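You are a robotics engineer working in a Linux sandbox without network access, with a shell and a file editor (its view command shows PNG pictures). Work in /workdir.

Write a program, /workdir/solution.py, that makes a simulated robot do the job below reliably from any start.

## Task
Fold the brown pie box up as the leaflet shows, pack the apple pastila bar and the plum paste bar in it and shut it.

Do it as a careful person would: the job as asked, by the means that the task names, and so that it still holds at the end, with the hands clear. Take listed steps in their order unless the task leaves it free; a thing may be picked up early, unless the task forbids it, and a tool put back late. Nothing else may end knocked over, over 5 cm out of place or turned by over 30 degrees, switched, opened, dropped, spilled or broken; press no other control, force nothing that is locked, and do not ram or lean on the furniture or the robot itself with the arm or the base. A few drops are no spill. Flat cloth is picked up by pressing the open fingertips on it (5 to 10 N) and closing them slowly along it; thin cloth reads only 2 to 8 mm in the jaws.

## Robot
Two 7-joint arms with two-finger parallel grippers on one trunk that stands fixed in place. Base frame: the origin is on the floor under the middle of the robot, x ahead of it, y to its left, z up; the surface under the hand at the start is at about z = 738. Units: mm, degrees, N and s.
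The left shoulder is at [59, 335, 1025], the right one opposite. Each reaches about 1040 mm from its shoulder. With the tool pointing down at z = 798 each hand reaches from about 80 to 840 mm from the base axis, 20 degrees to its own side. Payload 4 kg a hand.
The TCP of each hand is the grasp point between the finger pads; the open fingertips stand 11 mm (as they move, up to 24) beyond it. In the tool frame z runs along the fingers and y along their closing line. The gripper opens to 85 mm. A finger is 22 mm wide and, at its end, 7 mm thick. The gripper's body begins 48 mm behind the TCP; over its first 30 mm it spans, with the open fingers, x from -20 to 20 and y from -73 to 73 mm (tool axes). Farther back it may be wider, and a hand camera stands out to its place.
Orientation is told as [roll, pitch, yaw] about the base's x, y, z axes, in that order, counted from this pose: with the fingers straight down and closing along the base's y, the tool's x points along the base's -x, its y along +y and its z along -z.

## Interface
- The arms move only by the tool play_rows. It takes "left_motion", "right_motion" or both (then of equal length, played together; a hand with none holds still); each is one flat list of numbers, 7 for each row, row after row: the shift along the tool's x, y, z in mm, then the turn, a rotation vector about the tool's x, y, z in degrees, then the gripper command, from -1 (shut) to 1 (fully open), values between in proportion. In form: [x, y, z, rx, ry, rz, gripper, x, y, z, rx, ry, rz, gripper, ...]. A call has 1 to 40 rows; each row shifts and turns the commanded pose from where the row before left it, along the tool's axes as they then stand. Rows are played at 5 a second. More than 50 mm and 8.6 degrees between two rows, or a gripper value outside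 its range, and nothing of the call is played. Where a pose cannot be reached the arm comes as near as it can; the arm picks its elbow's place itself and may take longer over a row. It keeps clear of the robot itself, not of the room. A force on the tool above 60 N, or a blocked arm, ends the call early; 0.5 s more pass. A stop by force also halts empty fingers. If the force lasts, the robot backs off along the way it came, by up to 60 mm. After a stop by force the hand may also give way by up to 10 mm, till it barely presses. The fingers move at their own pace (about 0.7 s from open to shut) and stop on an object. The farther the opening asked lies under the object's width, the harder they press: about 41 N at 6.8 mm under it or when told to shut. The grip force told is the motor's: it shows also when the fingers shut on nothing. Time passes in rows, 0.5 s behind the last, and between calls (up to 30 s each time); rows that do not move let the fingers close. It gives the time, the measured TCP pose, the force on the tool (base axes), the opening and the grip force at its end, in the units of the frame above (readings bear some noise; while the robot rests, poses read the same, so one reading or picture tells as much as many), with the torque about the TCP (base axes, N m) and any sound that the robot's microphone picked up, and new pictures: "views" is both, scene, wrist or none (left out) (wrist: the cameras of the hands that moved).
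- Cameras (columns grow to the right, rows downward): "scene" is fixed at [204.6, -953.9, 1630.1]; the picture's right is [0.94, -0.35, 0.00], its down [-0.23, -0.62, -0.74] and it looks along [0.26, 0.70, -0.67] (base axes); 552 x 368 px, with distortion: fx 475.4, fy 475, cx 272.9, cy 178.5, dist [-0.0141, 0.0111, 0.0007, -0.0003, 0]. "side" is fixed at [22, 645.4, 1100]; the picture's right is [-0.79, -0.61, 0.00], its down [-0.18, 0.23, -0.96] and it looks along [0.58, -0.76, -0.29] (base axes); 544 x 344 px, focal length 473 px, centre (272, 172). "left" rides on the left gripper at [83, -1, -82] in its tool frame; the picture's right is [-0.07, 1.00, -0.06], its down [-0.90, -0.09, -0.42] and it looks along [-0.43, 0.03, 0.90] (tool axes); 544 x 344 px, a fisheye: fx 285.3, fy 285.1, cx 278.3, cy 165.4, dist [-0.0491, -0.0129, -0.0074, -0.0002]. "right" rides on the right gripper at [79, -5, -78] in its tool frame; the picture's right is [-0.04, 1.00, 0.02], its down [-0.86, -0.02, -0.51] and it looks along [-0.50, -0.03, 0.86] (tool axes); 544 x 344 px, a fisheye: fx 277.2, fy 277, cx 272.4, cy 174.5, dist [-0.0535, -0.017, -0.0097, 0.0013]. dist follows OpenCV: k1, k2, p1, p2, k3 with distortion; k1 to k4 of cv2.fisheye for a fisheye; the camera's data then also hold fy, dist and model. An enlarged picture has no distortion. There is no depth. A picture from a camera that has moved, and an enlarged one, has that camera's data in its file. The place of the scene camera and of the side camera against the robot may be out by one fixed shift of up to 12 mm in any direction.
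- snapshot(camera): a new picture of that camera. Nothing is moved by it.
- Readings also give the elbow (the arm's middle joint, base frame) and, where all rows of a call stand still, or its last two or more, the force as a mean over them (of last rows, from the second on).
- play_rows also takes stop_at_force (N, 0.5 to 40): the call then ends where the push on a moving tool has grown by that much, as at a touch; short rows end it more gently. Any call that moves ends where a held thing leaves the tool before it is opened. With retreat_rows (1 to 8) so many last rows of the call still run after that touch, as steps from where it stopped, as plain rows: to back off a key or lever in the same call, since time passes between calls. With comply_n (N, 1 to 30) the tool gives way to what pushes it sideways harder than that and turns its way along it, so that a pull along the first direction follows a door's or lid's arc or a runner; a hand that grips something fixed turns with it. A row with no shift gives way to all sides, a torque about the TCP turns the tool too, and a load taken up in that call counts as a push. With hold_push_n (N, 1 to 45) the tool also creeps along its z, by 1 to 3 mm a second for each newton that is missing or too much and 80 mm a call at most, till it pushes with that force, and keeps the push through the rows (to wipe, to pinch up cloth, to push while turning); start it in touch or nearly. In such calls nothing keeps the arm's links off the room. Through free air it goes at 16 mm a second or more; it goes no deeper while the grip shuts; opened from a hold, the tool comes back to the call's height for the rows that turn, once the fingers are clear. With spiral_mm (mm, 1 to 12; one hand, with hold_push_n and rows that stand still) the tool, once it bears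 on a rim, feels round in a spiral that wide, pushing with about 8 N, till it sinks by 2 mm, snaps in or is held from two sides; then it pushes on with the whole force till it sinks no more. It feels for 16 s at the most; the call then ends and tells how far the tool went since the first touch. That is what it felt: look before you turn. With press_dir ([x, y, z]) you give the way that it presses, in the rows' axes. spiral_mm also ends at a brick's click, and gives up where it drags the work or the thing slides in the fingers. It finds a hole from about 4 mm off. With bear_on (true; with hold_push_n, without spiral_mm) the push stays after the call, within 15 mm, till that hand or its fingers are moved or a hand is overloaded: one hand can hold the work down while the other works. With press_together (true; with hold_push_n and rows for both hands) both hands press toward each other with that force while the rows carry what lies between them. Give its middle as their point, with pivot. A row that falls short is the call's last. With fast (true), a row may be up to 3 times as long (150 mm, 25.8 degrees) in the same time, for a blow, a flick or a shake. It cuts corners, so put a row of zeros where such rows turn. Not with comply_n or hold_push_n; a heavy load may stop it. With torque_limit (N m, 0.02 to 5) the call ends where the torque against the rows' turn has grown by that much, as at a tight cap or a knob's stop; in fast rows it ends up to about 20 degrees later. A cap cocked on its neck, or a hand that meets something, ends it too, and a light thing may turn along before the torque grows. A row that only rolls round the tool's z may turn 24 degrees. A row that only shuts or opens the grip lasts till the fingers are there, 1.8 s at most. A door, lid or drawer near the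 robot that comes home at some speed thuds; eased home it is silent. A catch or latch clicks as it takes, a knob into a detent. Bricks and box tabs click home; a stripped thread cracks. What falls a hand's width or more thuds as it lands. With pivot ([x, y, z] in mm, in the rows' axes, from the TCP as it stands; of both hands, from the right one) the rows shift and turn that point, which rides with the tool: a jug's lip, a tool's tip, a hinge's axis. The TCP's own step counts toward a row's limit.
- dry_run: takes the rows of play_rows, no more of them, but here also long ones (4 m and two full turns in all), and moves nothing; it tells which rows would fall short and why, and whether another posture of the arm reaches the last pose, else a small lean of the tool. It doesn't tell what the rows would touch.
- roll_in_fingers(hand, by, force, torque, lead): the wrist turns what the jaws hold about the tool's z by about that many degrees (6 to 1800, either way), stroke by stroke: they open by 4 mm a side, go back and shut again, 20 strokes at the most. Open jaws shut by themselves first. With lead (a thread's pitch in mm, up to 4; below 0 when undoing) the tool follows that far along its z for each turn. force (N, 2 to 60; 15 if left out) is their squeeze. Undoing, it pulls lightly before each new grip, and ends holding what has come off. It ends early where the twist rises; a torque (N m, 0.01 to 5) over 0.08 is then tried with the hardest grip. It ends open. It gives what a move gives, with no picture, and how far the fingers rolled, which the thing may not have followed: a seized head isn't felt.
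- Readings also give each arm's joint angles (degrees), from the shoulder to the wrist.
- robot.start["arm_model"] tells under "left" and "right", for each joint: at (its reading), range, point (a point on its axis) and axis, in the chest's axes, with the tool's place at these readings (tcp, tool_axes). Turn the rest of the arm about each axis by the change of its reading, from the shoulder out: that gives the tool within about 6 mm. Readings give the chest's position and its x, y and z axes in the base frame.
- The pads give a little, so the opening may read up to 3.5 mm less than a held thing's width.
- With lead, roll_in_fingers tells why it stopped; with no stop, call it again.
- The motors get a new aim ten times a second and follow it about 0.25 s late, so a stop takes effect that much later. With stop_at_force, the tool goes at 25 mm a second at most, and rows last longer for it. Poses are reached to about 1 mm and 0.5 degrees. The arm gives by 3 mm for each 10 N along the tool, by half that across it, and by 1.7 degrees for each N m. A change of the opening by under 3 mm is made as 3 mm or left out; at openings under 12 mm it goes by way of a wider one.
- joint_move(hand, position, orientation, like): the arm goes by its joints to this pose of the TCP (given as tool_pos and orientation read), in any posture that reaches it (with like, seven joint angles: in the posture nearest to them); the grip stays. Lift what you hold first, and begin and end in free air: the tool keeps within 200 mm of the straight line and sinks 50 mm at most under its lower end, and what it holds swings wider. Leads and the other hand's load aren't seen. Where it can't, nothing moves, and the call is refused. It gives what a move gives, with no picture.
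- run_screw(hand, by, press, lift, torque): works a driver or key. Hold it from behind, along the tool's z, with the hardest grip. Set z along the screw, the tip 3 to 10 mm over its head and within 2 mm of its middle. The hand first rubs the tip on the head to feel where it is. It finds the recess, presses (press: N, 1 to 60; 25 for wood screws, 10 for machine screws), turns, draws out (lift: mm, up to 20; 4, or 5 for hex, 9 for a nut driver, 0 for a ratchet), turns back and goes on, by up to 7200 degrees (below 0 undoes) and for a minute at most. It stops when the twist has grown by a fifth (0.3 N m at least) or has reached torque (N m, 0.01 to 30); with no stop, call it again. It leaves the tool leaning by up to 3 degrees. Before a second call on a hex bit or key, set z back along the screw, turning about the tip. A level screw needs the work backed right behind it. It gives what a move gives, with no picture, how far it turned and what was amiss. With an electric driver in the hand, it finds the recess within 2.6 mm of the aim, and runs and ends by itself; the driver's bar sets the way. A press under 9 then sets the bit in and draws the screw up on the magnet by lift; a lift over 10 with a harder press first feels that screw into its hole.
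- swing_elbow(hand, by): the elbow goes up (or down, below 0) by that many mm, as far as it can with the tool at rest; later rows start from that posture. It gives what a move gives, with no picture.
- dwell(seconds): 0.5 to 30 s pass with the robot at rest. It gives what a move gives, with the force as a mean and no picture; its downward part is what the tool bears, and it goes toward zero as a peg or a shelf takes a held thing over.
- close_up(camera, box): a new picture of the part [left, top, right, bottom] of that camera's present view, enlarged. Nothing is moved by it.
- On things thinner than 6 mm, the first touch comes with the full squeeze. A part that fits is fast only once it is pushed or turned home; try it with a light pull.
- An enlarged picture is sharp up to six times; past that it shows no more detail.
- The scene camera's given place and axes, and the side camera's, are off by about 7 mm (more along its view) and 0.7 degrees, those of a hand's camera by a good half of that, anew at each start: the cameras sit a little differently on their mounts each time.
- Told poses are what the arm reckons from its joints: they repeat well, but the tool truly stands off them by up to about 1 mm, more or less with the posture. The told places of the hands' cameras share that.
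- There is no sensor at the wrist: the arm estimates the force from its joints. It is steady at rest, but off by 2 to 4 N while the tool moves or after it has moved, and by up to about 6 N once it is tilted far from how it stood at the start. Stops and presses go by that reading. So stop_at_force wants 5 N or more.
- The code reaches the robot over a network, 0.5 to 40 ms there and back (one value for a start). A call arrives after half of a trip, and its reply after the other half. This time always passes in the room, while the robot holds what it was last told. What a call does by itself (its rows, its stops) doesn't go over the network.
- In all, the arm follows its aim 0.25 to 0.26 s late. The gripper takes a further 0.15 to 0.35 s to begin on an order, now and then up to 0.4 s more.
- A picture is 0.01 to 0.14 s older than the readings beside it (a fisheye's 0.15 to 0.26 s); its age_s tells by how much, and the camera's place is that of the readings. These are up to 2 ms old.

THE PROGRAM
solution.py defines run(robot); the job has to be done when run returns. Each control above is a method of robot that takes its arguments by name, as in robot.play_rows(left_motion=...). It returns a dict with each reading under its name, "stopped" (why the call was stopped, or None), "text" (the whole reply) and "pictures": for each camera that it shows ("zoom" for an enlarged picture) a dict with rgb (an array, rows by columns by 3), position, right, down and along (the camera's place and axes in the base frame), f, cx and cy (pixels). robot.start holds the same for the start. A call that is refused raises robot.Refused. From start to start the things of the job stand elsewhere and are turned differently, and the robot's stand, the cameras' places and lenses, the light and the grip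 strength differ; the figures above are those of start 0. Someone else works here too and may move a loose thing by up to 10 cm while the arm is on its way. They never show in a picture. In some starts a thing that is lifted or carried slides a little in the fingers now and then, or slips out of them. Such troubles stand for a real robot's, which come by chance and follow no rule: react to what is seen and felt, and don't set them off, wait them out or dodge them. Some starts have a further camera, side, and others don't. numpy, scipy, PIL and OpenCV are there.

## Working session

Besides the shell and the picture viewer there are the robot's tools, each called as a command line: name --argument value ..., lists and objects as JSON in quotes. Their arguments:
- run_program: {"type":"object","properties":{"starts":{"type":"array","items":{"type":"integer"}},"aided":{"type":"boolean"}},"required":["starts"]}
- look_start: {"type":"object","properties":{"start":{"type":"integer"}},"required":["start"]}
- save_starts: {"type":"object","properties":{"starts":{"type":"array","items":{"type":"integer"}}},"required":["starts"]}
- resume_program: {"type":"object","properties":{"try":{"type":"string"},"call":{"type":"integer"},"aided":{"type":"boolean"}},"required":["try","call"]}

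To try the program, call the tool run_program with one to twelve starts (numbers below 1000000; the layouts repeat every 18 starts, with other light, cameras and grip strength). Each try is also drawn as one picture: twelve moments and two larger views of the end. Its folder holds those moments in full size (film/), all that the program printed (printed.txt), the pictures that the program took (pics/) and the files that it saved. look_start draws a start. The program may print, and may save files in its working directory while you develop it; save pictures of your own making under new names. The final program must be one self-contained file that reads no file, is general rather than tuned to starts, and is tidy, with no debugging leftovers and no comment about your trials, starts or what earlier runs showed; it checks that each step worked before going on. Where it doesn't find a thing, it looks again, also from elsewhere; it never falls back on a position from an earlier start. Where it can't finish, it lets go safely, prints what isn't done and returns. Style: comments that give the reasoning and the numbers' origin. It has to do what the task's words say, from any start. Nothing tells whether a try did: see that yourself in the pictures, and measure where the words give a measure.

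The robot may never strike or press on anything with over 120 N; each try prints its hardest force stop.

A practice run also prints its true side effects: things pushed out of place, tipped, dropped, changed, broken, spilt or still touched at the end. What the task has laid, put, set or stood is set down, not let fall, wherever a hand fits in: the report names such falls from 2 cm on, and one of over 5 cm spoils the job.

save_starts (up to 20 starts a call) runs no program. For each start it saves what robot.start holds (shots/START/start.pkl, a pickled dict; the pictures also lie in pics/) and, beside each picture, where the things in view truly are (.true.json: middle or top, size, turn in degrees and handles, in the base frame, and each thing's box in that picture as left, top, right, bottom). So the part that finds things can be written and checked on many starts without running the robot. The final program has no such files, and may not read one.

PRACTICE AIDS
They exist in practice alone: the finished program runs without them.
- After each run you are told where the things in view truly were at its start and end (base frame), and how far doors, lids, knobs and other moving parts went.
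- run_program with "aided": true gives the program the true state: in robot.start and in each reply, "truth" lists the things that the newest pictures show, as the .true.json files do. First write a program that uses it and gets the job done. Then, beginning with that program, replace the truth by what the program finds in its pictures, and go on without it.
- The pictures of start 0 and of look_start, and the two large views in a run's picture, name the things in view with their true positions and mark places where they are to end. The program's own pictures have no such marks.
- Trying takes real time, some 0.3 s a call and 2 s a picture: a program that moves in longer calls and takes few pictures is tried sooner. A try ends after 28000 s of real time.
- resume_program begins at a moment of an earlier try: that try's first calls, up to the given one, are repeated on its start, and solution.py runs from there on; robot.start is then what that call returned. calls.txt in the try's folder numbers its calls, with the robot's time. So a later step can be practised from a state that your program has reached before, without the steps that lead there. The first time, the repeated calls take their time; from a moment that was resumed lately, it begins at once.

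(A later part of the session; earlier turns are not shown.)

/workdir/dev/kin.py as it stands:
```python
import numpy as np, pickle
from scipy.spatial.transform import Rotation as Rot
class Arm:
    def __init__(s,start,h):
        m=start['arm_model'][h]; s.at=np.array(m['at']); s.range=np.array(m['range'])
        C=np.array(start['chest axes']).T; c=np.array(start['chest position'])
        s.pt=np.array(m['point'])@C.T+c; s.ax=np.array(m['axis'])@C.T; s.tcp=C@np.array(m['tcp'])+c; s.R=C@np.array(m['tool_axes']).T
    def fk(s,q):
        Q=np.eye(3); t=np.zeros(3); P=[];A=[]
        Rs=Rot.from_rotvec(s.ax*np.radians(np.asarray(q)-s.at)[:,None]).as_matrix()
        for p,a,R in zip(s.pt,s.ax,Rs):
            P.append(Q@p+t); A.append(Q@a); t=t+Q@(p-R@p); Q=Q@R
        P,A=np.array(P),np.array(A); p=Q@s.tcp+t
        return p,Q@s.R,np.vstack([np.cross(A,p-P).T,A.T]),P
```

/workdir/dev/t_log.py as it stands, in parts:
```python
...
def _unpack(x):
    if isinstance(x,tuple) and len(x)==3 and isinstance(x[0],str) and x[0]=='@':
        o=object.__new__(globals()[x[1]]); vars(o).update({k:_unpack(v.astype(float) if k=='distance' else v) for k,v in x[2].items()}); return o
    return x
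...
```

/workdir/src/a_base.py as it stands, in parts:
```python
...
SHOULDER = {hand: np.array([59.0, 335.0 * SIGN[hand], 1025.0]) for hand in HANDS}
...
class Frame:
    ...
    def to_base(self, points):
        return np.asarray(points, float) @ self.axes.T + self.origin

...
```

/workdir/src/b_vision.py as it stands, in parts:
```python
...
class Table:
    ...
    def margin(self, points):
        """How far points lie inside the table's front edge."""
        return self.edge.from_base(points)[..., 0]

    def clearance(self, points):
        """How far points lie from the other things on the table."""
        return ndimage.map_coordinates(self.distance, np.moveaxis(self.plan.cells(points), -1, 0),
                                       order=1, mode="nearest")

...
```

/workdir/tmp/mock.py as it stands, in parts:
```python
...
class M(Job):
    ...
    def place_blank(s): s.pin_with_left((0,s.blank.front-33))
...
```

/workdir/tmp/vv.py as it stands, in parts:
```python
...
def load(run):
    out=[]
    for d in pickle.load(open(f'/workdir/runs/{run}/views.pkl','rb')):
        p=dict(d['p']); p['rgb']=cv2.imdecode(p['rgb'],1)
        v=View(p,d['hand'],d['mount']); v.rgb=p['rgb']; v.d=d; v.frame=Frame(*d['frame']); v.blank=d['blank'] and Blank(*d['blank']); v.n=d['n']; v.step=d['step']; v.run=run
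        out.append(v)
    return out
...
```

```bash
cd /workdir && python3 tmp/mock.py place_blank fold_ears 4 2>&1 | cut -c1-130; sed -n '/== place_blank/,/== fold_sides/p' runs/102_start131/log.txt | grep -v "  fit" | cut -c1-170 | grep -E "slide_blank\+1[3-9]|hold" ; python3 - <<'E'
import pickle,sys,glob
exec(''.join(open(f).read() for f in sorted(glob.glob('src/*.py'))+['dev/t_log.py']))
s=pickle.load(open('runs/102_start131/states.pkl','rb')); st={k:_unpack(v) for k,v in s['place_blank'][1].items()}
class J(Job):
    def __init__(s): vars(s).update(st)
    def locate(s,*a): 
        g=sys._getframe(1).f_locals['goal']; print('goal',g.origin,g.yaw); raise SystemExit
print(s['fold_sides'][1]['frame'][2]['origin'],s['fold_sides'][1]['frame'][2]['yaw'],s['lock_tabs'][1]['frame'][2]['origin'],s['lock_tabs'][1]['frame'][2]['yaw'])
J().place_blank()
E
```

```text
72 tries
place_blank lS 4 neg 2 [(-4, 5), (-1, 5), (0, 5), (3, 5)]
fold_sides re 3 neg 1 [(-107, 5), (5, 5), (8, 5)]
fold_ears lS 4 neg 4 [(-13, 5), (-9, 5), (-6, 5), (-1, 5)]
fold_sides r6 1 neg 1 [(-23, 5)]
fold_ears r2 1 neg 0 [(4, 5)]
fold_ears r6 1 neg 1 [(-44, 5)]
fold_ears re 1 neg 1 [(-115, 5)]
fold_sides r4 5 neg 0 [(3, 6), (3, 6), (4, 6), (4, 6), (8, 8)]
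fold_sides rS 7 neg 0 [(1, 6), (1, 6), (2, 6), (2, 6), (4, 8), (7, 8)]
fold_ears r4 4 neg 1 [(-2, 6), (0, 6), (1, 6), (2, 6)]
fold_ears rS 4 neg 1 [(-2, 6), (1, 6), (1, 6), (3, 6)]
place_blank r4 1 neg 0 [(7, 6)]
19 slide_blank+13 | l p[-12 34 6] e[3 -0 6] F[2 4 10] g0.0/34 | r p[-160 -225 5] e[2 1 4] F[1 2 5] g0.0/32 | brown[-41 -49 2 -18 0]
20 slide_blank+13 | l p[-75 -14 6] e[4 1 7] F[2 3 7] g0.0/34 | r p[-220 -271 5] e[1 -1 4] F[1 0 6] g0.0/32 | brown[-95 -92 2 -17 0]
21 slide_blank+16 | l p[0 92 96] e[0 1 2] F[-1 0 -0] g0.0/34 | r p[-0 -203 92] e[-0 -1 0] F[1 -0 -1] g0.0/22 | brown[23 15 2 12 0]
26 slide_blank+13 | l p[-4 79 5] e[1 -0 6] F[-2 3 10] g0.0/33 | r p[-66 -207 5] e[3 -0 4] F[3 -1 5] g0.0/26 | brown[-16 -11 2 -7 0]
27 slide_blank+16 | l p[0 92 93] e[0 0 0] F[-1 1 -1] g0.0/33 | r p[-1 -202 92] e[-1 -0 0] F[-0 -0 -1] g0.0/26 | brown[9 3 2 5 0]
32 slide_blank+13 | l p[-3 88 5] e[-2 -2 6] F[-4 1 9] g0.0/34 | r p[-23 -204 5] e[3 -1 4] F[1 0 5] g0.0/34 | brown[-4 -3 2 -2 0]
33 slide_blank+16 | l p[0 92 93] e[-0 0 -0] F[-1 1 -0] g0.0/34 | r p[-0 -201 92] e[-0 0 0] F[-1 0 -0] g0.0/34 | brown[5 1 2 2 0]
37 hold+2 | l p[-1 37 76] e[-1 -1 1] F[-1 1 0] g0.0/28 |
38 hold+3 | l p[-1 39 9] e[-1 1 0] F[-1 2 0] g0.0/28 |
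[ 582.74197021 -146.1358773   739.86383248] 22.47972885176158 [ 577.13538208 -141.92452225  739.86383248] 22.732415899700054
goal [ 577.81638922 -147.41922704  739.86383248] 20.0
```

```bash
cd /workdir && grep -n "def rim_spots" -A 14 src/b_vision.py; grep -n "def footprint" -A 10 src/b_vision.py; cat > tmp/goal.py <<'E'
import pickle,sys,glob
src=''.join(open(f).read() for f in sorted(glob.glob('src/*.py'))+['dev/t_log.py'])
exec(src)
seen={}
for f in sorted(glob.glob('runs/*/states.pkl')):
    if int(f[5:8])<58: continue
    s=pickle.load(open(f,'rb'))
    if 'place_blank' in s: seen[int(f.split('start')[1].split('/')[0])%18]=s['place_blank'][1]
class Done(Exception): pass
class J(Job):
    def __init__(s,st): vars(s).update({k:_unpack(v) for k,v in st.items()})
    def locate(s,*a):
        L=sys._getframe(1).f_locals; g=L['goal']; P=g.to_base(np.array(L['spots'],float)[:,:3]*(1,1,0))
        print(g.origin[:2].round(),g.yaw,[round(np.linalg.norm(g.to_base(w[1:])-SHOULDER[w[0]])) for w in L['wrists']],'clear',round(s.table.clearance(P).min()),'edge',round(s.table.margin(P).min()),s.table.margin(P)[-4:].round(),s.table.clearance(P)[-4:].round()); raise Done
for k,st in sorted(seen.items()):
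    if sys.argv[1:] and str(k) not in sys.argv[1:]: continue
    print(k,end=' ')
    try: J(st).place_blank()
    except Done: pass
E
python3 tmp/goal.py
```

```text
445:def rim_spots(boxes, room, margin):
446-    """Spots every 25 mm or so along the rims of boxes, for Table.best_place."""
447-    rims = [(0, *ends, 0) for half, low, high in boxes
448-            for ends in ((0, high, half, high), (half, high, half, low), (half, low, 0, low))]
449-    points = np.r_[Lines(mirrored(rims), spacing=25).points[:, :2],
450-                   [line[1:3] for line in mirrored(rims)]]
451-    hidden = inside(points, [(half - 1, low + 1, high - 1) for half, low, high in boxes])
452-    return [(*point, room, margin) for point in points[~hidden]]
453-
184:    def footprint(self, margin):
185-        """Boxes (half width, least Y, greatest Y) that cover the flat blank."""
186-        hinge = -self.front - self.height
187-        boxes = [(self.side - 4, self.back_end, self.front_end + 3),
188-                 (self.side + self.height, hinge - 4, self.ear_crease + self.ear),
189-                 (self.wing_crease + self.wing, hinge - self.lid + 15, hinge)]
190-        return [(half + margin, low - margin, high + margin) for half, low, high in boxes]
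191-
192-    def lines(self, *parts):
193-        """The edges and creases of those parts that still lie flat, on the card's upper face."""
194-        x, y, h, ear = self.side, self.front, self.height, self.ear_crease
0 [ 541. -211.] -12.0 [674, 634, 369, 636, 618] clear 15 edge 18 [109. 106.  38.  18.] [ 71. 229. 280. 196.]
1 [ 571. -234.] -10.0 [696, 661, 391, 669, 643] clear 102 edge 7 [107.  47.  12.   7.] [140. 223. 364. 259.]
2 [ 563. -217.] -10.0 [694, 669, 377, 660, 630] clear 57 edge -19 [ 82.  61.  -4. -19.] [118. 133. 329. 256.]
3 [ 548. -185.] -18.0 [695, 645, 389, 629, 652] clear 11 edge -25 [ 72.  69.  -4. -25.] [101. 210. 261. 210.]
4 [ 580. -238.] -8.0 [696, 668, 397, 681, 643] clear 22 edge 0 [96. 46.  6. -0.] [ 78. 227. 278. 198.]
5 [ 578. -147.] 20.0 [710, 721, 401, 624, 463] clear 5 edge -45 [193. -45.  17.  56.] [ 25. 377. 234. 128.]
6 [ 448. -277.] -26.0 [583, 532, 272, 633, 644] clear 7 edge -5 [ 83. 134.  32.  -5.] [166.  28. 296. 299.]
7 [ 549. -253.] -18.0 [682, 641, 360, 674, 676] clear 13 edge -9 [99. 54.  2. -9.] [191.  50. 311. 320.]
8 [ 508. -268.] -10.0 [629, 607, 310, 659, 601] clear 13 edge 39 [158.  60.  39.  43.] [ 96. 116. 316. 215.]
9 [ 544. -215.] -12.0 [683, 645, 366, 646, 627] clear 39 edge -12 [ 88.  65.   3. -12.] [168. 126. 359. 293.]
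10 [ 551. -212.] -12.0 [692, 659, 365, 644, 626] clear 19 edge -25 [ 78.  80.  -1. -25.] [151.  76. 335. 293.]
11 [ 520. -209.] -10.0 [656, 626, 339, 624, 586] clear 13 edge 40 [156.  67.  40.  41.] [121. 187. 330. 248.]
12 [ 542. -208.] -12.0 [687, 645, 366, 632, 618] clear 20 edge -2 [ 95. 106.  25.  -2.] [149.  89. 363. 281.]
13 [ 540. -173.] -10.0 [692, 645, 375, 604, 592] clear 12 edge 44 [151.  88.  49.  44.] [ 20.  71. 248. 132.]
14 [ 519. -206.] -12.0 [658, 623, 340, 619, 595] clear 12 edge 57 [168. 108.  64.  57.] [ 68. 137. 288. 195.]
15 [ 504. -233.] -12.0 [632, 596, 327, 630, 594] clear 19 edge 56 [160.  83.  56.  56.] [ 92. 130. 279. 209.]
16 [ 540. -208.] -12.0 [680, 642, 362, 630, 614] clear 12 edge 24 [130.  84.  35.  24.] [ 28. 119. 240. 102.]
17 [ 522. -149.] -10.0 [686, 644, 366, 581, 569] clear 11 edge -27 [ 77.  68.  -6. -27.] [ 93. 185. 286. 234.]
```

```bash
cd /workdir && ls && wc -l src/*.py && cat src/a_base.py
```

```text
dev
pics
runs
shots
solution.py
src
start0
tmp
  274 src/a_base.py
  453 src/b_vision.py
  860 src/c_job.py
 1587 total
"""Folds the pie box as its leaflet shows, packs the two bars in it and shuts it.

Positions are given in the box's frame unless said otherwise: the origin lies on the table
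under the middle of the box's floor, X runs across the blank away from the robot, Y along it
toward the front wall (the robot's left), and Z up. Units are mm, degrees, N and s.

The card springs back: a crease held at an angle a for a few seconds stays at about
0.64 (a - 11). Whatever has to stand square by itself is therefore folded to 150 or more.
"""
import re

import cv2
import numpy as np
from scipy import ndimage
from scipy.optimize import least_squares
from scipy.spatial.transform import Rotation

HANDS = ("left", "right")
SIGN = {"left": 1, "right": -1}
SHOULDER = {hand: np.array([59.0, 335.0 * SIGN[hand], 1025.0]) for hand in HANDS}
WRIST = 309  # from the TCP back to the wrist's centre, by the arm model
DOWN = np.diag([-1.0, 1.0, -1.0])  # the tool's axes at orientation [0, 0, 0]


class Unfinished(Exception):
    """A step could not be done; the text says why."""


# ---------------------------------------------------------------------------- geometry

def vec(*values):
    return np.array(values, float)


def sin(degrees):
    return np.sin(np.radians(degrees))


def cos(degrees):
    return np.cos(np.radians(degrees))


def turn(axis, degrees):
    return Rotation.from_rotvec(np.radians(degrees) * np.asarray(axis, float)).as_matrix()


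def about_x(degrees):
    return turn((1, 0, 0), degrees)


def about_z(degrees):
    return turn((0, 0, 1), degrees)


def steps(first, last, count):
    """Even steps that leave out the first value and end on the last."""
    return np.linspace(first, last, count + 1)[1:]


def tool(yaw, lean_x=0, lean_y=0):
    """Axes of a tool that points down, its body leaning toward +X and +Y by these angles.

    At yaw 90 and 270 the jaws close along X, with the camera on the -Y and the +Y side;
    at yaw 180 they close along Y, with the camera on the +X side.
    """
    return turn((-lean_y, lean_x, 0), 1) @ about_z(yaw) @ DOWN


def tip_reach(opening):
    """How far the fingertips stand beyond the TCP: they swing on links 57.5 mm long."""
    return np.sqrt(57.5 ** 2 - (opening / 2 - 5.5) ** 2) - 33


def tip(point, axes, opening, offset=(0, 0)):
    """The waypoint (TCP, axes, opening) that brings a spot of the fingertips to a point.

    The spot lies at `offset` along the tool's x and y from the middle between the tips.
    """
    return vec(*point) - axes @ vec(*offset, tip_reach(opening)), axes, opening


class Frame:
    """A place on the table: an origin in the base frame and a turn about the vertical."""

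    def __init__(self, x=0.0, y=0.0, z=0.0, yaw=0.0):
        self.origin, self.yaw, self.axes = vec(x, y, z), float(yaw), about_z(yaw)

    def to_base(self, points):
        return np.asarray(points, float) @ self.axes.T + self.origin

    def from_base(self, points):
        return (np.asarray(points, float) - self.origin) @ self.axes

    def moved(self, x=0.0, y=0.0, yaw=0.0, z=0.0):
        """This frame shifted along its own axes and then turned."""
        return Frame(*self.to_base((x, y, z)), self.yaw + yaw)

    def near(self, other, distance, angle):
        return (np.linalg.norm(self.origin - other.origin) < distance
                and abs(self.yaw - other.yaw) < angle)


# ---------------------------------------------------------------------------- the arms

class Arms:
    """Plays waypoints given in `frame`, and keeps track of the poses last commanded."""

    def __init__(self, robot):
        self.robot, self.reply, self.frame = robot, robot.start, Frame()
        self.aim = {hand: self._read(hand) for hand in HANDS}
        self.opening = {hand: min(85.0, self.width(hand)) for hand in HANDS}
        self.bearing = set()  # the hands that hold the card down
        self.heard = ""

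    def _read(self, hand):
        angles = self.reply[hand + "_orientation"]
        return (vec(*self.reply[hand + "_tool_pos"]),
                Rotation.from_euler("xyz", angles, degrees=True).as_matrix() @ DOWN)

    def _local(self, hand, pose):
        return self.frame.from_base(pose[0]), self.frame.axes.T @ pose[1], self.opening[hand]

    def commanded(self, hand):
        return self._local(hand, self.aim[hand])

    def measured(self, hand):
        return self._local(hand, self._read(hand))

    def shifted(self, hand, shift=(0, 0, 0), opening=None):
        position, axes, now = self.commanded(hand)
        return position + vec(*shift), axes, now if opening is None else opening

    def tip_at(self, hand, offset=(0, 0)):
        position, axes, _ = self.measured(hand)
        return position + axes @ vec(*offset, tip_reach(self.width(hand)))

    def width(self, hand):
        return self.reply[hand + "_gripper_width"]

    def has_card(self, hand):
        return 1.2 < self.width(hand) < 6  # it is 3 mm thick, and the pads give a little

    def grip(self, hand):
        return self.reply[hand + "_grip_force"]

    def force(self, hand):
        return self.frame.axes.T @ vec(*self.reply[hand + "_force"])

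    def play(self, paths, **options):
        """Plays one row for each waypoint; says whether the rows ran to their end."""
        count = max(map(len, paths.values()))
        paths = {hand: path + path[-1:] * (count - len(path)) for hand, path in paths.items()}
        done = 0
        while done < count:
            motions = {}
            for hand, path in paths.items():
                rows = []
                for position, axes, opening in path[done:done + 40]:
                    before, was = self.aim[hand]
                    self.aim[hand] = self.frame.to_base(position), self.frame.axes @ axes
                    self.opening[hand] = opening
                    rotation = Rotation.from_matrix(was.T @ self.aim[hand][1])
                    rows += [*(was.T @ (self.aim[hand][0] - before)),
                             *rotation.as_rotvec(degrees=True), opening / 42.5 - 1]
                motions[hand + "_motion"] = [float(value) for value in rows]
            self.reply = self.robot.play_rows(**motions, **options)
            text = self.reply["text"]
            self.heard += " ".join(re.findall(r"heard: (.*)", text))
            fell_short = re.search(r".*(out of reach|short by|would meet).*", text)
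            if self.reply["stopped"] or fell_short:
                # The robot then commands the poses at which the hands stand.
                self.aim = {hand: self._read(hand) for hand in HANDS}
            if fell_short:
                raise Unfinished("an arm can't take a pose: " + fell_short[0])
            if not self.reply["stopped"]:
                done += 40
            elif "held thing left" in text:
                # Card that slides between the pads sets this off too. The steps judge their
                # grips by the jaws' readings, so the rows go on.
                done += max(1, int(re.search(r"stopped in row (\d+)", text)[1]) - 1)
            else:
                return False
        return True

    def route(self, hand, waypoints, step, twist=8):
        """Rows along straight lines through the waypoints, `step` mm and `twist` degrees apart."""
        path, (start, was, _) = [], self.commanded(hand)
        for position, axes, opening in waypoints:
            rotation = Rotation.from_matrix(was.T @ axes).as_rotvec(degrees=True)
            count = np.ceil(max(1, np.linalg.norm(position - start) / step,
                                np.linalg.norm(rotation) / twist))
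            path += [(start + (position - start) * k, was @ turn(rotation, k), opening)
                     for k in steps(0, 1, int(count))]
            start, was = position, axes
        return path

    def follow(self, paths, **options):
        if not self.play(paths, **options):
            raise Unfinished("a hand was stopped: " + str(self.reply["stopped"]))

    def stroke(self, hand, *waypoints, step=6, rest=0, **options):
        """A move in touch with something, with `rest` still rows at its end."""
        path = self.route(hand, waypoints, step)
        self.follow({hand: path + path[-1:] * rest}, **options)

    def move(self, hand, *waypoints, step=35, **options):
        """A move that ends in free air.

        Where the hand comes to rest is then taken for the commanded pose, which cancels the
        arm's sag and whatever a press has crept.
        """
        self.stroke(hand, *waypoints, step=step, rest=2, **options)
        self.aim[hand] = self._read(hand)

    def jaws(self, hand, opening):
        """Sets the jaws and gives the width at which they stop."""
        self.follow({hand: [self.shifted(hand, opening=opening)] * 4})
        return self.width(hand)

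    def unwind(self, hand, waypoint):
        """Goes by the joints to a posture with the elbow up and the wrist's roll in mid range."""
        position, axes = self.frame.to_base(waypoint[0]), self.frame.axes @ waypoint[1]
        angles = Rotation.from_matrix(axes @ DOWN).as_euler("xyz", degrees=True)
        out = position - SHOULDER[hand]
        bearing = np.degrees(np.arctan2(out[1], out[0]))
        roll = (angles[2] - bearing) % 360 - 180
        like = vec(-SIGN[hand] * bearing, 45, 0, 70, 0, 60, -SIGN[hand] * roll)
        self.reply = self.robot.joint_move(hand=hand, position=position.tolist(),
                                           orientation=angles.tolist(), like=like.tolist())
        self.aim[hand] = self._read(hand)

    def span(self, hand, waypoint):
        """The line from the shoulder to the wrist. The links between them add up to 735 mm."""
        return waypoint[0] - WRIST * waypoint[1][:, 2] - self.frame.from_base(SHOULDER[hand])

    def within_reach(self, hand, waypoint):
        """The waypoint, drawn level toward the shoulder till the arm is short of full stretch."""
        position, axes, opening = waypoint
        out = self.span(hand, waypoint)
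        spare = np.sqrt(690 ** 2 - out[2] ** 2) / np.hypot(*out[:2])
        return position - vec(*out[:2], 0) * max(0, 1 - spare), axes, opening

    def lower(self, hand, waypoint, force=7):
        """A slow move that ends at a touch; says whether it met nothing."""
        return self.play({hand: self.route(hand, [waypoint], 2)}, stop_at_force=force)

    def feel(self, hand, depth):
        """Lowers the hand till it touches, and gives the height of its fingertips there."""
        if self.lower(hand, self.shifted(hand, (0, 0, -depth))):
            raise Unfinished("the table isn't where the pictures show it")
        # A stop gives way a little, so the tips are laid on again before the height is read.
        self.stroke(hand, self.shifted(hand, (0, 0, -3)), step=1.5, rest=2)
        return self.tip_at(hand)[2]

    def press(self, hand, force, rows, **options):
        """Pushes straight down, giving way sideways so that the bending arm drags nothing."""
        waypoint = self.commanded(hand)
        self.follow({hand: [waypoint] * rows}, hold_push_n=force, comply_n=2,
                    press_dir=(-waypoint[1][2]).tolist(), **options)

    def hold(self, hand, spot, axes):
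        """Pins the card to the table. With 40 N the table's friction bears 12 N sideways."""
        self.move(hand, tip((*spot, 75), axes, 0))
        self.stroke(hand, tip((*spot, 14), axes, 0), tip((*spot, 9), axes, 0), step=25)
        # The arm counts as blocked where its shoulder bears about 30 N m.
        lever = np.linalg.norm((self.aim[hand][0] - SHOULDER[hand])[:2]) / 1000
        self.press(hand, min(40, 25.5 / lever), 16, bear_on=True)
        self.bearing.add(hand)

    def release(self, hand, lift=75):
        """Eases a push off before lifting, so that the card isn't flicked away."""
        self.bearing.discard(hand)
        self.press(hand, 1, 14)
        self.move(hand, self.shifted(hand, (0, 0, 6)), self.shifted(hand, (0, 0, lift)))
```

```bash
cd /workdir && sed -n 1,420p src/c_job.py
```

```text
# ---------------------------------------------------------------------------- the job

EYE = vec(80, 0, -80)  # a hand's camera in its tool frame
PARKED = {"left": (430, 380, 1030), "right": (430, -480, 1030)}  # base frame
# The left hand works far from its shoulder; leaning toward the robot gives it reach.
UPRIGHT = tool(180, -12)
TILT = 28  # tipping the tray forward by this much makes room for a hand under the lid
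TIPPING, LOWERING = np.linspace(0, TILT, 12), np.linspace(TILT, 0, 12)


def backward(angle):
    """The direction of a panel of the back wall's chain that is raised by this angle."""
    return vec(0, -cos(angle), sin(angle))


def forward(angle):
    """The direction of a panel of the front wall's chain that is raised by this angle."""
    return vec(0, cos(angle), sin(angle))


class Job(Arms):
    def __init__(self, robot):
        super().__init__(robot)
        self.mounts = {hand: np.zeros(6) for hand in HANDS}
        self.blank = self.table = self.board = None
        self.carrying = False

    # ------------------------------------------------------------------------ looking

    def view_from(self, hand, *waypoints, **options):
        self.move(hand, *waypoints, views="wrist", **options)
        return View(self.reply["pictures"][hand], hand, self.mounts[hand])

    def look(self, hand, eye, axes):
        """A picture taken with the hand's camera at `eye`; the tool's axes are the base's."""
        axes = self.frame.axes.T @ axes
        waypoint = vec(*eye) - axes @ EYE, axes, self.opening[hand] if self.carrying else 85
        return self.view_from(hand, self.within_reach(hand, waypoint))

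    def look_down(self, hand, eye):
        """The camera squints toward the fingers, so the hand leans back to look at the box."""
        return self.look(hand, eye, self.frame.axes @ tool(180, -18))

    def park(self, hand):
        self.move(hand, (self.frame.from_base(PARKED[hand]), self.frame.axes.T @ tool(180), 85))

    def mend_wrist(self, hand):
        """Turns back a wrist that has bent through straight; it would soon meet its limits."""
        if self.reply[hand + "_joint angles"][5] < 0:
            waypoint = self.frame.from_base(PARKED[hand]), *self.commanded(hand)[1:]
            self.move(hand, waypoint)
            self.unwind(hand, waypoint)

    def match(self, view, lines, loose=True):
        """Moves the frame to where a picture shows the box's lines; says whether it shows them.

        A loose box is also sought farther off, since someone may have moved it.
        """
        def refit(frame):
            return [fit([view], lambda: lines, frame, spans=spans)
                    for spans in ((4, 2.5), (12, 6, 3, 2.5))]

        fits = [(share, frame) for frame, _, share in refit(self.frame)
                if share > 0.5 and frame.near(self.frame, 20, 7)]
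        if loose and not any(share > 0.75 for share, _ in fits):
            table = self.frame.origin[2]
            plan = Plan(self.frame.origin, (320, 520), table + lines[0][5], 3)
            yaws = self.frame.yaw + np.arange(-44, 45, 2)
            # Other things have straight edges too, so a far match has to be a better one.
            fits += [(share, frame) for _, (x, y, yaw) in search(view, plan, [lines], yaws, 4)
                     for frame, _, share in refit(Frame(x, y, table, yaw))
                     if share > 0.65 and frame.near(self.frame, 220, 50)]
        if fits:
            self.frame = max(fits, key=lambda result: result[0])[1]
        return bool(fits)

    def locate(self, hand, lines, eye):
        """Finds the box again, looking from up to three places; gives the picture that shows it."""
        for shift in (0, 0, 0), (-40, 30 * SIGN[hand], 80), (40, 0, 140):
            view = self.look_down(hand, vec(*eye) + shift)
            if self.match(view, lines):
                return view
        raise Unfinished("the box can't be found again")

    def locate_lid(self):
        self.locate("right", self.blank.lines("lid"), (10, -self.blank.front - 70, 300))

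    def survey(self):
        """Finds the blank, its sizes, the table's height and the room around it."""
        self.unwind("left", (vec(*PARKED["left"]), tool(180), 85))
        self.unwind("right", (vec(440, -300, 1100), tool(180), 85))
        for eye in (550, -220, 1280), (540, -30, 1280), (500, -400, 1280), (640, -200, 1230):
            views = [self.look("right", eye, tool(180, -24))]
            frame, sizes, share = find_blank(views[0], 738)
            if share > 0.5:
                break
        else:
            raise Unfinished("the flat box can't be found")
        # Pictures with the cameras turned different ways tell how they sit on their mounts.
        self.frame = frame
        views += [self.look("right", (0, -50, 330), tool(270, 0, -15)),
                  self.look("right", (0, 0, 330), tool(100, 0, 15)),
                  self.look("right", (0, -60, 390), frame.axes @ tool(180, -17))]
        self.park("right")
        views += [self.look("left", (0, 120, 330), tool(260)),
                  self.look("left", (0, 60, 300), frame.axes @ tool(180, -20)),
                  self.look("left", (0, 70, 230), tool(110, -8, 22))]
        self.park("left")
        self.move("right", tip((0, 0, 200), tool(180), 0), tip((0, 0, 35), tool(180), 0))
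        frame = frame.moved(z=self.feel("right", 60) - 3)
        self.move("right", self.shifted("right", (0, 0, 80)))
        frame, sizes, _ = fit(views[3:4], blank_lines, frame, sizes, (14, 8, 4))
        frame, sizes, share = fit(views, blank_lines, frame, sizes, (14, 10, 6, 4, 2.5, 2.5), True)
        if share < 0.6:
            raise Unfinished("the pictures of the flat box don't agree")
        self.frame, self.blank = frame, Blank(*sizes)
        self.table = Table(views, frame, self.blank)
        self.board = frame.origin + (30, 370, 0)  # where the search for the bars begins

    # ------------------------------------------------------------------------ the tray

    def place_blank(self):
        """Slides the blank to where both hands can work round it, and pins it there."""
        blank, outer = self.blank, self.blank.side + self.blank.height + 15
        spots = rim_spots(blank.footprint(0), 12, -25)
        # The fingers that lift the walls come down on the table beside them.
        fingers = [(outer, -22, 28, 0), (-outer, -22, 28, 8), (0, blank.front_end + 15, 28, 8)]
        wrists = [("right", blank.side + 55, blank.front + 35, 410), ("right", outer, -22, 433),
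                  ("right", -outer, -22, 333), ("left", -70, blank.front, 400),
                  ("left", 20, blank.front_end + 145, 365)]
        goal = self.table.best_place(self.frame, spots + fingers, wrists, (540, -210, -12))
        for slack in 1, 1, 1, 2, 3, 4:
            self.locate("right", blank.lines("front", "sides", "lid"), (10, -60, 340))
            if self.frame.near(goal, 10 * slack, 3.5 * slack):
                self.park("right")
                if self.pin_with_left((0, blank.front - 33)):
                    return
                self.park("left")
                continue
            self.slide_blank(self.table.way(self.frame, goal, spots))
        raise Unfinished("the flat box can't be slid into reach")

    def slide_blank(self, way):
        """Rubber holds card better than the table does, so two fingers take the blank along."""
        def finger(hand, z):
            """Each hand leans toward its shoulder, and so stands on a corner of its fingertips."""
            y = SIGN[hand] * self.blank.front + (20 if hand == "left" else -130)
            lean = way[len(way) // 2].from_base(SHOULDER[hand])[:2] - (0, y)
            axes = tool(180, *lean * (22 if hand == "left" else 12) / np.linalg.norm(lean))
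            return tip((0, y, z + abs(axes[2, :2]) @ (8, 5)), axes, 0)

        for hand in "right", "left":
            self.move(hand, finger(hand, 90), finger(hand, 8))
        # These depths bend each arm as far as about 10 N do.
        pressed = {"left": finger("left", -4), "right": finger("right", -1)}
        self.follow({hand: self.route(hand, [pressed[hand]], 3)
                     + [self.carried(pressed[hand], frame) for frame in way] for hand in HANDS})
        self.frame = way[-1]
        self.follow({hand: self.route(hand, [finger(hand, 90)], 10) for hand in HANDS})
        self.park("left")

    def carried(self, waypoint, frame):
        """Where a hand that holds the box must go to bring the box to `frame`."""
        position, axes, opening = waypoint
        return (self.frame.from_base(frame.to_base(position)),
                about_z(frame.yaw - self.frame.yaw) @ axes, opening)

    def pin_with_left(self, spot):
        """Pins the card, leaning out of the right hand's way; lets go if it isn't on the spot."""
        self.hold("left", spot, tool(180, 0, 30))
        self.locate_lid()
        if np.linalg.norm(self.tip_at("left")[:2] - spot) < 14 and self.force("left")[2] > 25:
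            return True
        self.release("left")
        return False

    def lift_edge(self, hand, crease, outward, length, axes, angle):
        """Starts a flat panel's crease; says whether the panel came along.

        The shut fingers stand on the table and push on the panel's cut edge, toward the crease.
        Friction then carries the edge up with them as they swing about the crease.
        """
        crease, outward = vec(*crease), vec(*outward)
        back = (0, -7 * np.sign(outward @ axes[:, 1]))

        def at(out, z):
            return tip(crease + outward * out + (0, 0, z), axes, 0, back)

        def reached():
            point = self.tip_at(hand, back) - crease
            return point @ outward, point[2]

        self.move(hand, at(length + 9, 100), at(length + 9, 9))
        self.stroke(hand, at(length + 9, -2), step=3, rest=1)
        table = reached()[1]
        self.stroke(hand, at(length - 8, table - 2), step=3, rest=1)
        radius = reached()[0]
        # The crease resists with up to 7 N and rubber holds 0.7 of the push, so the aim goes
        # deeper into the edge as the crease tightens: the arm's give turns that into 13 N.
        # The swing is slow, since a crease yields with time.
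        self.follow({hand: [at(length - np.interp(a, (3, 18), (8, 16)) + radius * (cos(a) - 1),
                               table + radius * sin(a)) for a in np.linspace(0, angle, 80)]})
        held_back = (self.measured(hand)[0] - self.commanded(hand)[0]) @ outward
        self.move(hand, at(length + 14, table + 22), step=6)
        return held_back > 3

    def fold_side(self, side):
        """Folds a side wall (-1 the near one) right over, so that it springs back to upright."""
        height, axes = self.blank.height, tool(90)
        crease = vec(side * self.blank.side, self.blank.front - 105, 0)

        def at(out, z):
            return tip(crease + (side * out, 0, z), axes, 0, (0, 7 * side))

        def behind(*angles):
            return [at((height - 12) * cos(a) + 1.5 * sin(a),
                       (height - 12) * sin(a) + 1.5 * (1 - cos(a))) for a in angles]

        for _ in range(6):
            lifted = self.lift_edge("right", crease, (side, 0, 0), height, axes, 36)
            self.move("right", at(height + 14, 100))
            self.locate_lid()  # the push shifts the blank by a few millimetres
            if lifted:
                break
        else:
            raise Unfinished("a side wall can't be lifted")
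        # The edge now stands clear of the table, and the step on a finger's back takes it higher.
        self.move("right", at(height + 14, 100), at(height + 14, 22))
        self.stroke("right", at(height + 6, 2), at(height - 6, 2),
                    *[at(height * cos(a) - 5, height * sin(a) - 7) for a in range(10, 61, 5)])
        self.stroke("right", at(height + 9, 20), at(height + 9, 3), at(height - 2, 3),
                    at(0.69 * height, 0.34 * height), at(0.38 * height, 0.59 * height),
                    at(6, height - 16), *behind(*range(100, 151, 10)))
        # From 140 degrees on the ears bear on the table and bend back, which takes force.
        self.follow({"right": behind(154, 158, 162, 165, *[168] * 9)}, hold_push_n=30)
        folded = self.tip_at("right")[2] > 8
        self.move("right", *behind(160, 140, 120, 100, 80), at(25, 100), step=10)
        if not folded:
            raise Unfinished("a side wall slipped from the finger")
        self.locate_lid()

    def fold_ear(self, side, end):
        """Pinches an ear of an upright side wall (end 1 is the front) and turns it inward."""
        height, way = self.blank.height, side * end
        up = vec(side * sin(4), 0, cos(4))
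        foot = vec(side * self.blank.side, end * self.blank.ear_crease, 1.5)

        def at(angle, z, opening):
            swing = turn(up, way * angle)
            return tip(foot + up * z + swing @ (0, 40 * end, 0),
                       swing @ tool(180 - 90 * way, 4 * side), opening)

        low, high = height - 28, height + 30
        # Folding the side wall has left the ear bent outward by 20 to 40 degrees.
        for first in -26, -50, 5:
            self.move("right", at(first, high, 60))
            self.stroke("right", at(first, low, 60), step=15)
            self.follow({"right": [at(first, low, opening) for opening in (40, 24, 12, 0, 0, 0)]})
            if self.has_card("right"):
                break
            self.stroke("right", at(first, low, 30), at(first, high, 30), step=15)
        else:
            raise Unfinished("an ear can't be pinched")
        angles = [*steps(first, 150, 25), *[150] * 26, *steps(150, 90, 8)]
        self.follow({"right": [at(angle, low, 0) for angle in angles]})
        held = self.has_card("right")
        self.jaws("right", 28)
        self.move("right", at(90, high, 28), step=15)
        if not held:
            raise Unfinished("an ear slipped from the fingers")

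    def fold_sides(self):
        for side in -1, 1:
            self.fold_side(side)

    def fold_ears(self):
        for side in 1, -1:
            self.fold_ear(side, -1)
        # The front ears swing through the place where the left hand holds the floor.
        self.release("left")
        for _ in range(3):
            self.locate_lid()
            if self.pin_with_left((20, self.blank.front_end - 20)):
                break
        else:
            raise Unfinished("the box can't be held down")
        for side in -1, 1:
            self.fold_ear(side, 1)

    def raise_front(self):
        """Creases the top of the front wall, and then its foot, while the right hand holds."""
        front, height = self.blank.front, self.blank.height
        self.hold("right", (0, 52 - front), tool(90, 0, -27))
        self.release("left")
        crease, lines = vec(0, front + height + 3.5, 0), self.blank.lines("front")

        def pad(out, z, axes=tool(180, -12, 10), opening=70):
            return tip(crease + (0, out, z), axes, opening, (0, -opening / 2))

        def pinch(angle, opening):
            top = height * forward(angle) + 7 * forward(45 + angle / 2)  # the top is 7 mm wide
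            return tip(top + (0, front, 0.62 * height), UPRIGHT, opening)

        for _ in range(4):
            self.match(self.look_down("left", (20, front + height + 20, 230)), lines, loose=False)
            self.lift_edge("left", crease, (0, 1, 0), height + 0.5, UPRIGHT, 45)
            # The outer finger's pad scoops the inner wall up till it stands between the jaws.
            self.move("left", pad(height + 10, 30))
            self.stroke("left", pad(height + 10, 1.5), step=10)
            self.stroke("left", *[pad((height - 3) * cos(a), 1.5 + (height - 1) * (sin(a) - sin(8)))
                                  for a in range(8, 60, 5)],
                        pad(14, 0.72 * height), pad(4, 0.72 * height), step=5)
            closing = [pad(4, 0.72 * height, UPRIGHT, opening) for opening in range(66, 0, -9)]
            self.stroke("left", *closing, pinch(0, 0), step=20, rest=3)
            if self.has_card("left"):
                break
            self.stroke("left", pinch(0, 40), self.shifted("left", (0, 0, 70), 40), step=15)
        else:
            raise Unfinished("the inner wall can't be lifted and pinched")
        self.stroke("left", *[pinch(angle, 0) for angle in range(5, 61, 5)], rest=20)
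        self.stroke("left", *[pinch(angle, 0) for angle in range(55, 34, -5)])
        self.jaws("left", 50)
        self.move("left", self.shifted("left", (0, 10, 55)), step=15)

    def roll_inner_wall(self):
        """Rolls the inner wall over the front ears; ends with all three layers pinched."""
        height = self.blank.height
        # The hand works toward the near end of the wall, to leave the far end to the other one.
        foot = vec(42 - self.blank.side, self.blank.front, 0)

        def inner_finger(point, lean, opening):
            return tip(foot + point, tool(180, -20, lean), opening, (0, opening / 2))

        def rolled(wall, roll, lean):
            """The inner finger bears on the inner wall; late on, the outer one backs the front."""
            point = ((0, 0, 3.5) + height * forward(wall) + 7 * forward(wall + roll / 2)
                     + (height - 16) * forward(wall + roll) + 1.5 * forward(wall + roll - 90))
            span = (point @ forward(wall + 90) + 2.5) / cos(lean + wall - 90)
            return inner_finger(point, lean, span if roll > 110 else 70)

        self.move("left", inner_finger((0, 1.9 * height, 2.2 * height), 10, 70),
                  inner_finger((0, 1.9 * height, 1.2 * height), 10, 70), step=15)
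        self.stroke("left", *[rolled(*state) for state in (
            (45, 35, 10), (70, 50, 15), (78, 80, 25), (80, 105, 25), (82, 120, 22), (85, 135, 14),
            (88, 150, 6), (90, 158, 0))], step=4)
        # The tabs now scrape over the floor. They jam unless the finger pushes close to them
        # and lifts a little as it does.
        self.stroke("left", *[inner_finger(vec(0, -26, z), 0, 34) for z in (24, height - 41)],
                    step=3, rest=2)
        for opening, rise in (20, 0), (13, 1), (8, 1), (0, 1), (0, 3), (0, 6), (0, 9):
            point = foot + (0, min(2 - opening / 2, -3.5), self.tip_at("left")[2] + rise)
            self.stroke("left", tip(point, tool(180, -20), opening), rest=3)
            if self.width("left") < 11:
                break
        if not 8 < self.width("left") < 11:  # three layers of card
            raise Unfinished("the inner wall doesn't lie against the ears")

    def lock_tabs(self):
        """The left hand keeps the tabs over their slots while the right one presses them home."""
        blank = self.blank

        def over_wall(y, rise, axes):
            return tip((blank.side - 22, y, blank.height + rise), axes, 0, (1, -7))

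        # The right hand leans clear of the left one's camera: along the wall as far as its
        # reach allows, since fingertips that slope across the wall may slide off it.
        for axes in tool(90, 24, -16), tool(90, 16, -23), tool(90, 8, -30):
            if np.linalg.norm(self.span("right", over_wall(blank.front - 8, 25, axes))) < 700:
                break
        aside = over_wall(blank.front - 50, 50, tool(90, 8, -30))
        self.stroke("left", self.measured("left"))
        self.release("right", 90)
        for force in 34, 45, 45, 45:
            self.jaws("left", 0)
            # The wall's inner edge stands highest, so the middle of a fingertip comes on that.
            self.move("right", aside, over_wall(self.tip_at("left")[1] - 4, 12, axes))
            self.press("right", force, 12)
            if self.tip_at("right")[2] > blank.height - 3:
                self.jaws("left", 14)  # the pinch may hold the inner wall up by friction
                self.press("right", force, 8)
            self.release("right", blank.height + 22 - self.tip_at("right")[2])
            if self.heard.count("click") >= 2:
                break
        else:
            raise Unfinished("the inner wall's tabs haven't clicked home")
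        # From here on the left hand holds the tray, with its tips half way down the wall.
        self.jaws("left", 14)
        self.move("left", self.shifted("left", (0, 0, 29 - self.tip_at("left")[2])), step=6)
        self.jaws("left", 0)
        self.move("right", aside, over_wall(blank.front - 125, 60, aside[1]))

    # ------------------------------------------------------------------------ the lid

    def lid_point(self, wall, lid, along):
        """A point in the lid's middle plane, with the back wall and the lid folded so far."""
        return (vec(0, -self.blank.front, 1.5) + self.blank.height * backward(wall)
                + along * backward(wall + lid))

    def tipped(self, waypoint, angle):
        """A waypoint that goes with the tray as that tips about its front edge."""
        edge, swing = vec(0, self.blank.front + 1.5, 0), about_x(-angle)
        return edge + swing @ (waypoint[0] - edge), swing @ waypoint[1], waypoint[2]

    def tip_tray(self, grip, tilts, waypoints=None):
        """The left hand tips the tray, while the right one may keep to waypoints on it."""
        paths = {"left": [self.tipped(grip, tilt) for tilt in tilts]}
        if waypoints:
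            paths["right"] = [self.tipped(*pair) for pair in zip(waypoints, tilts)]
        self.follow(paths)

    def wing_grip(self, side, wall, angle, opening, away=0):
        """The jaws astride a wing, coming along its crease from the lid's free end."""
        swing = turn(backward(wall), side * angle)
        crease = self.lid_point(wall, 0, self.blank.lid - 42 + away)
        return tip(crease + (side * self.blank.wing_crease, 0, 0) + swing @ (side * 27, 0, 0),
                   swing @ about_x(90 - wall) @ tool(180), opening)

    def flap_grip(self, wall, angle, opening, away=0):
```

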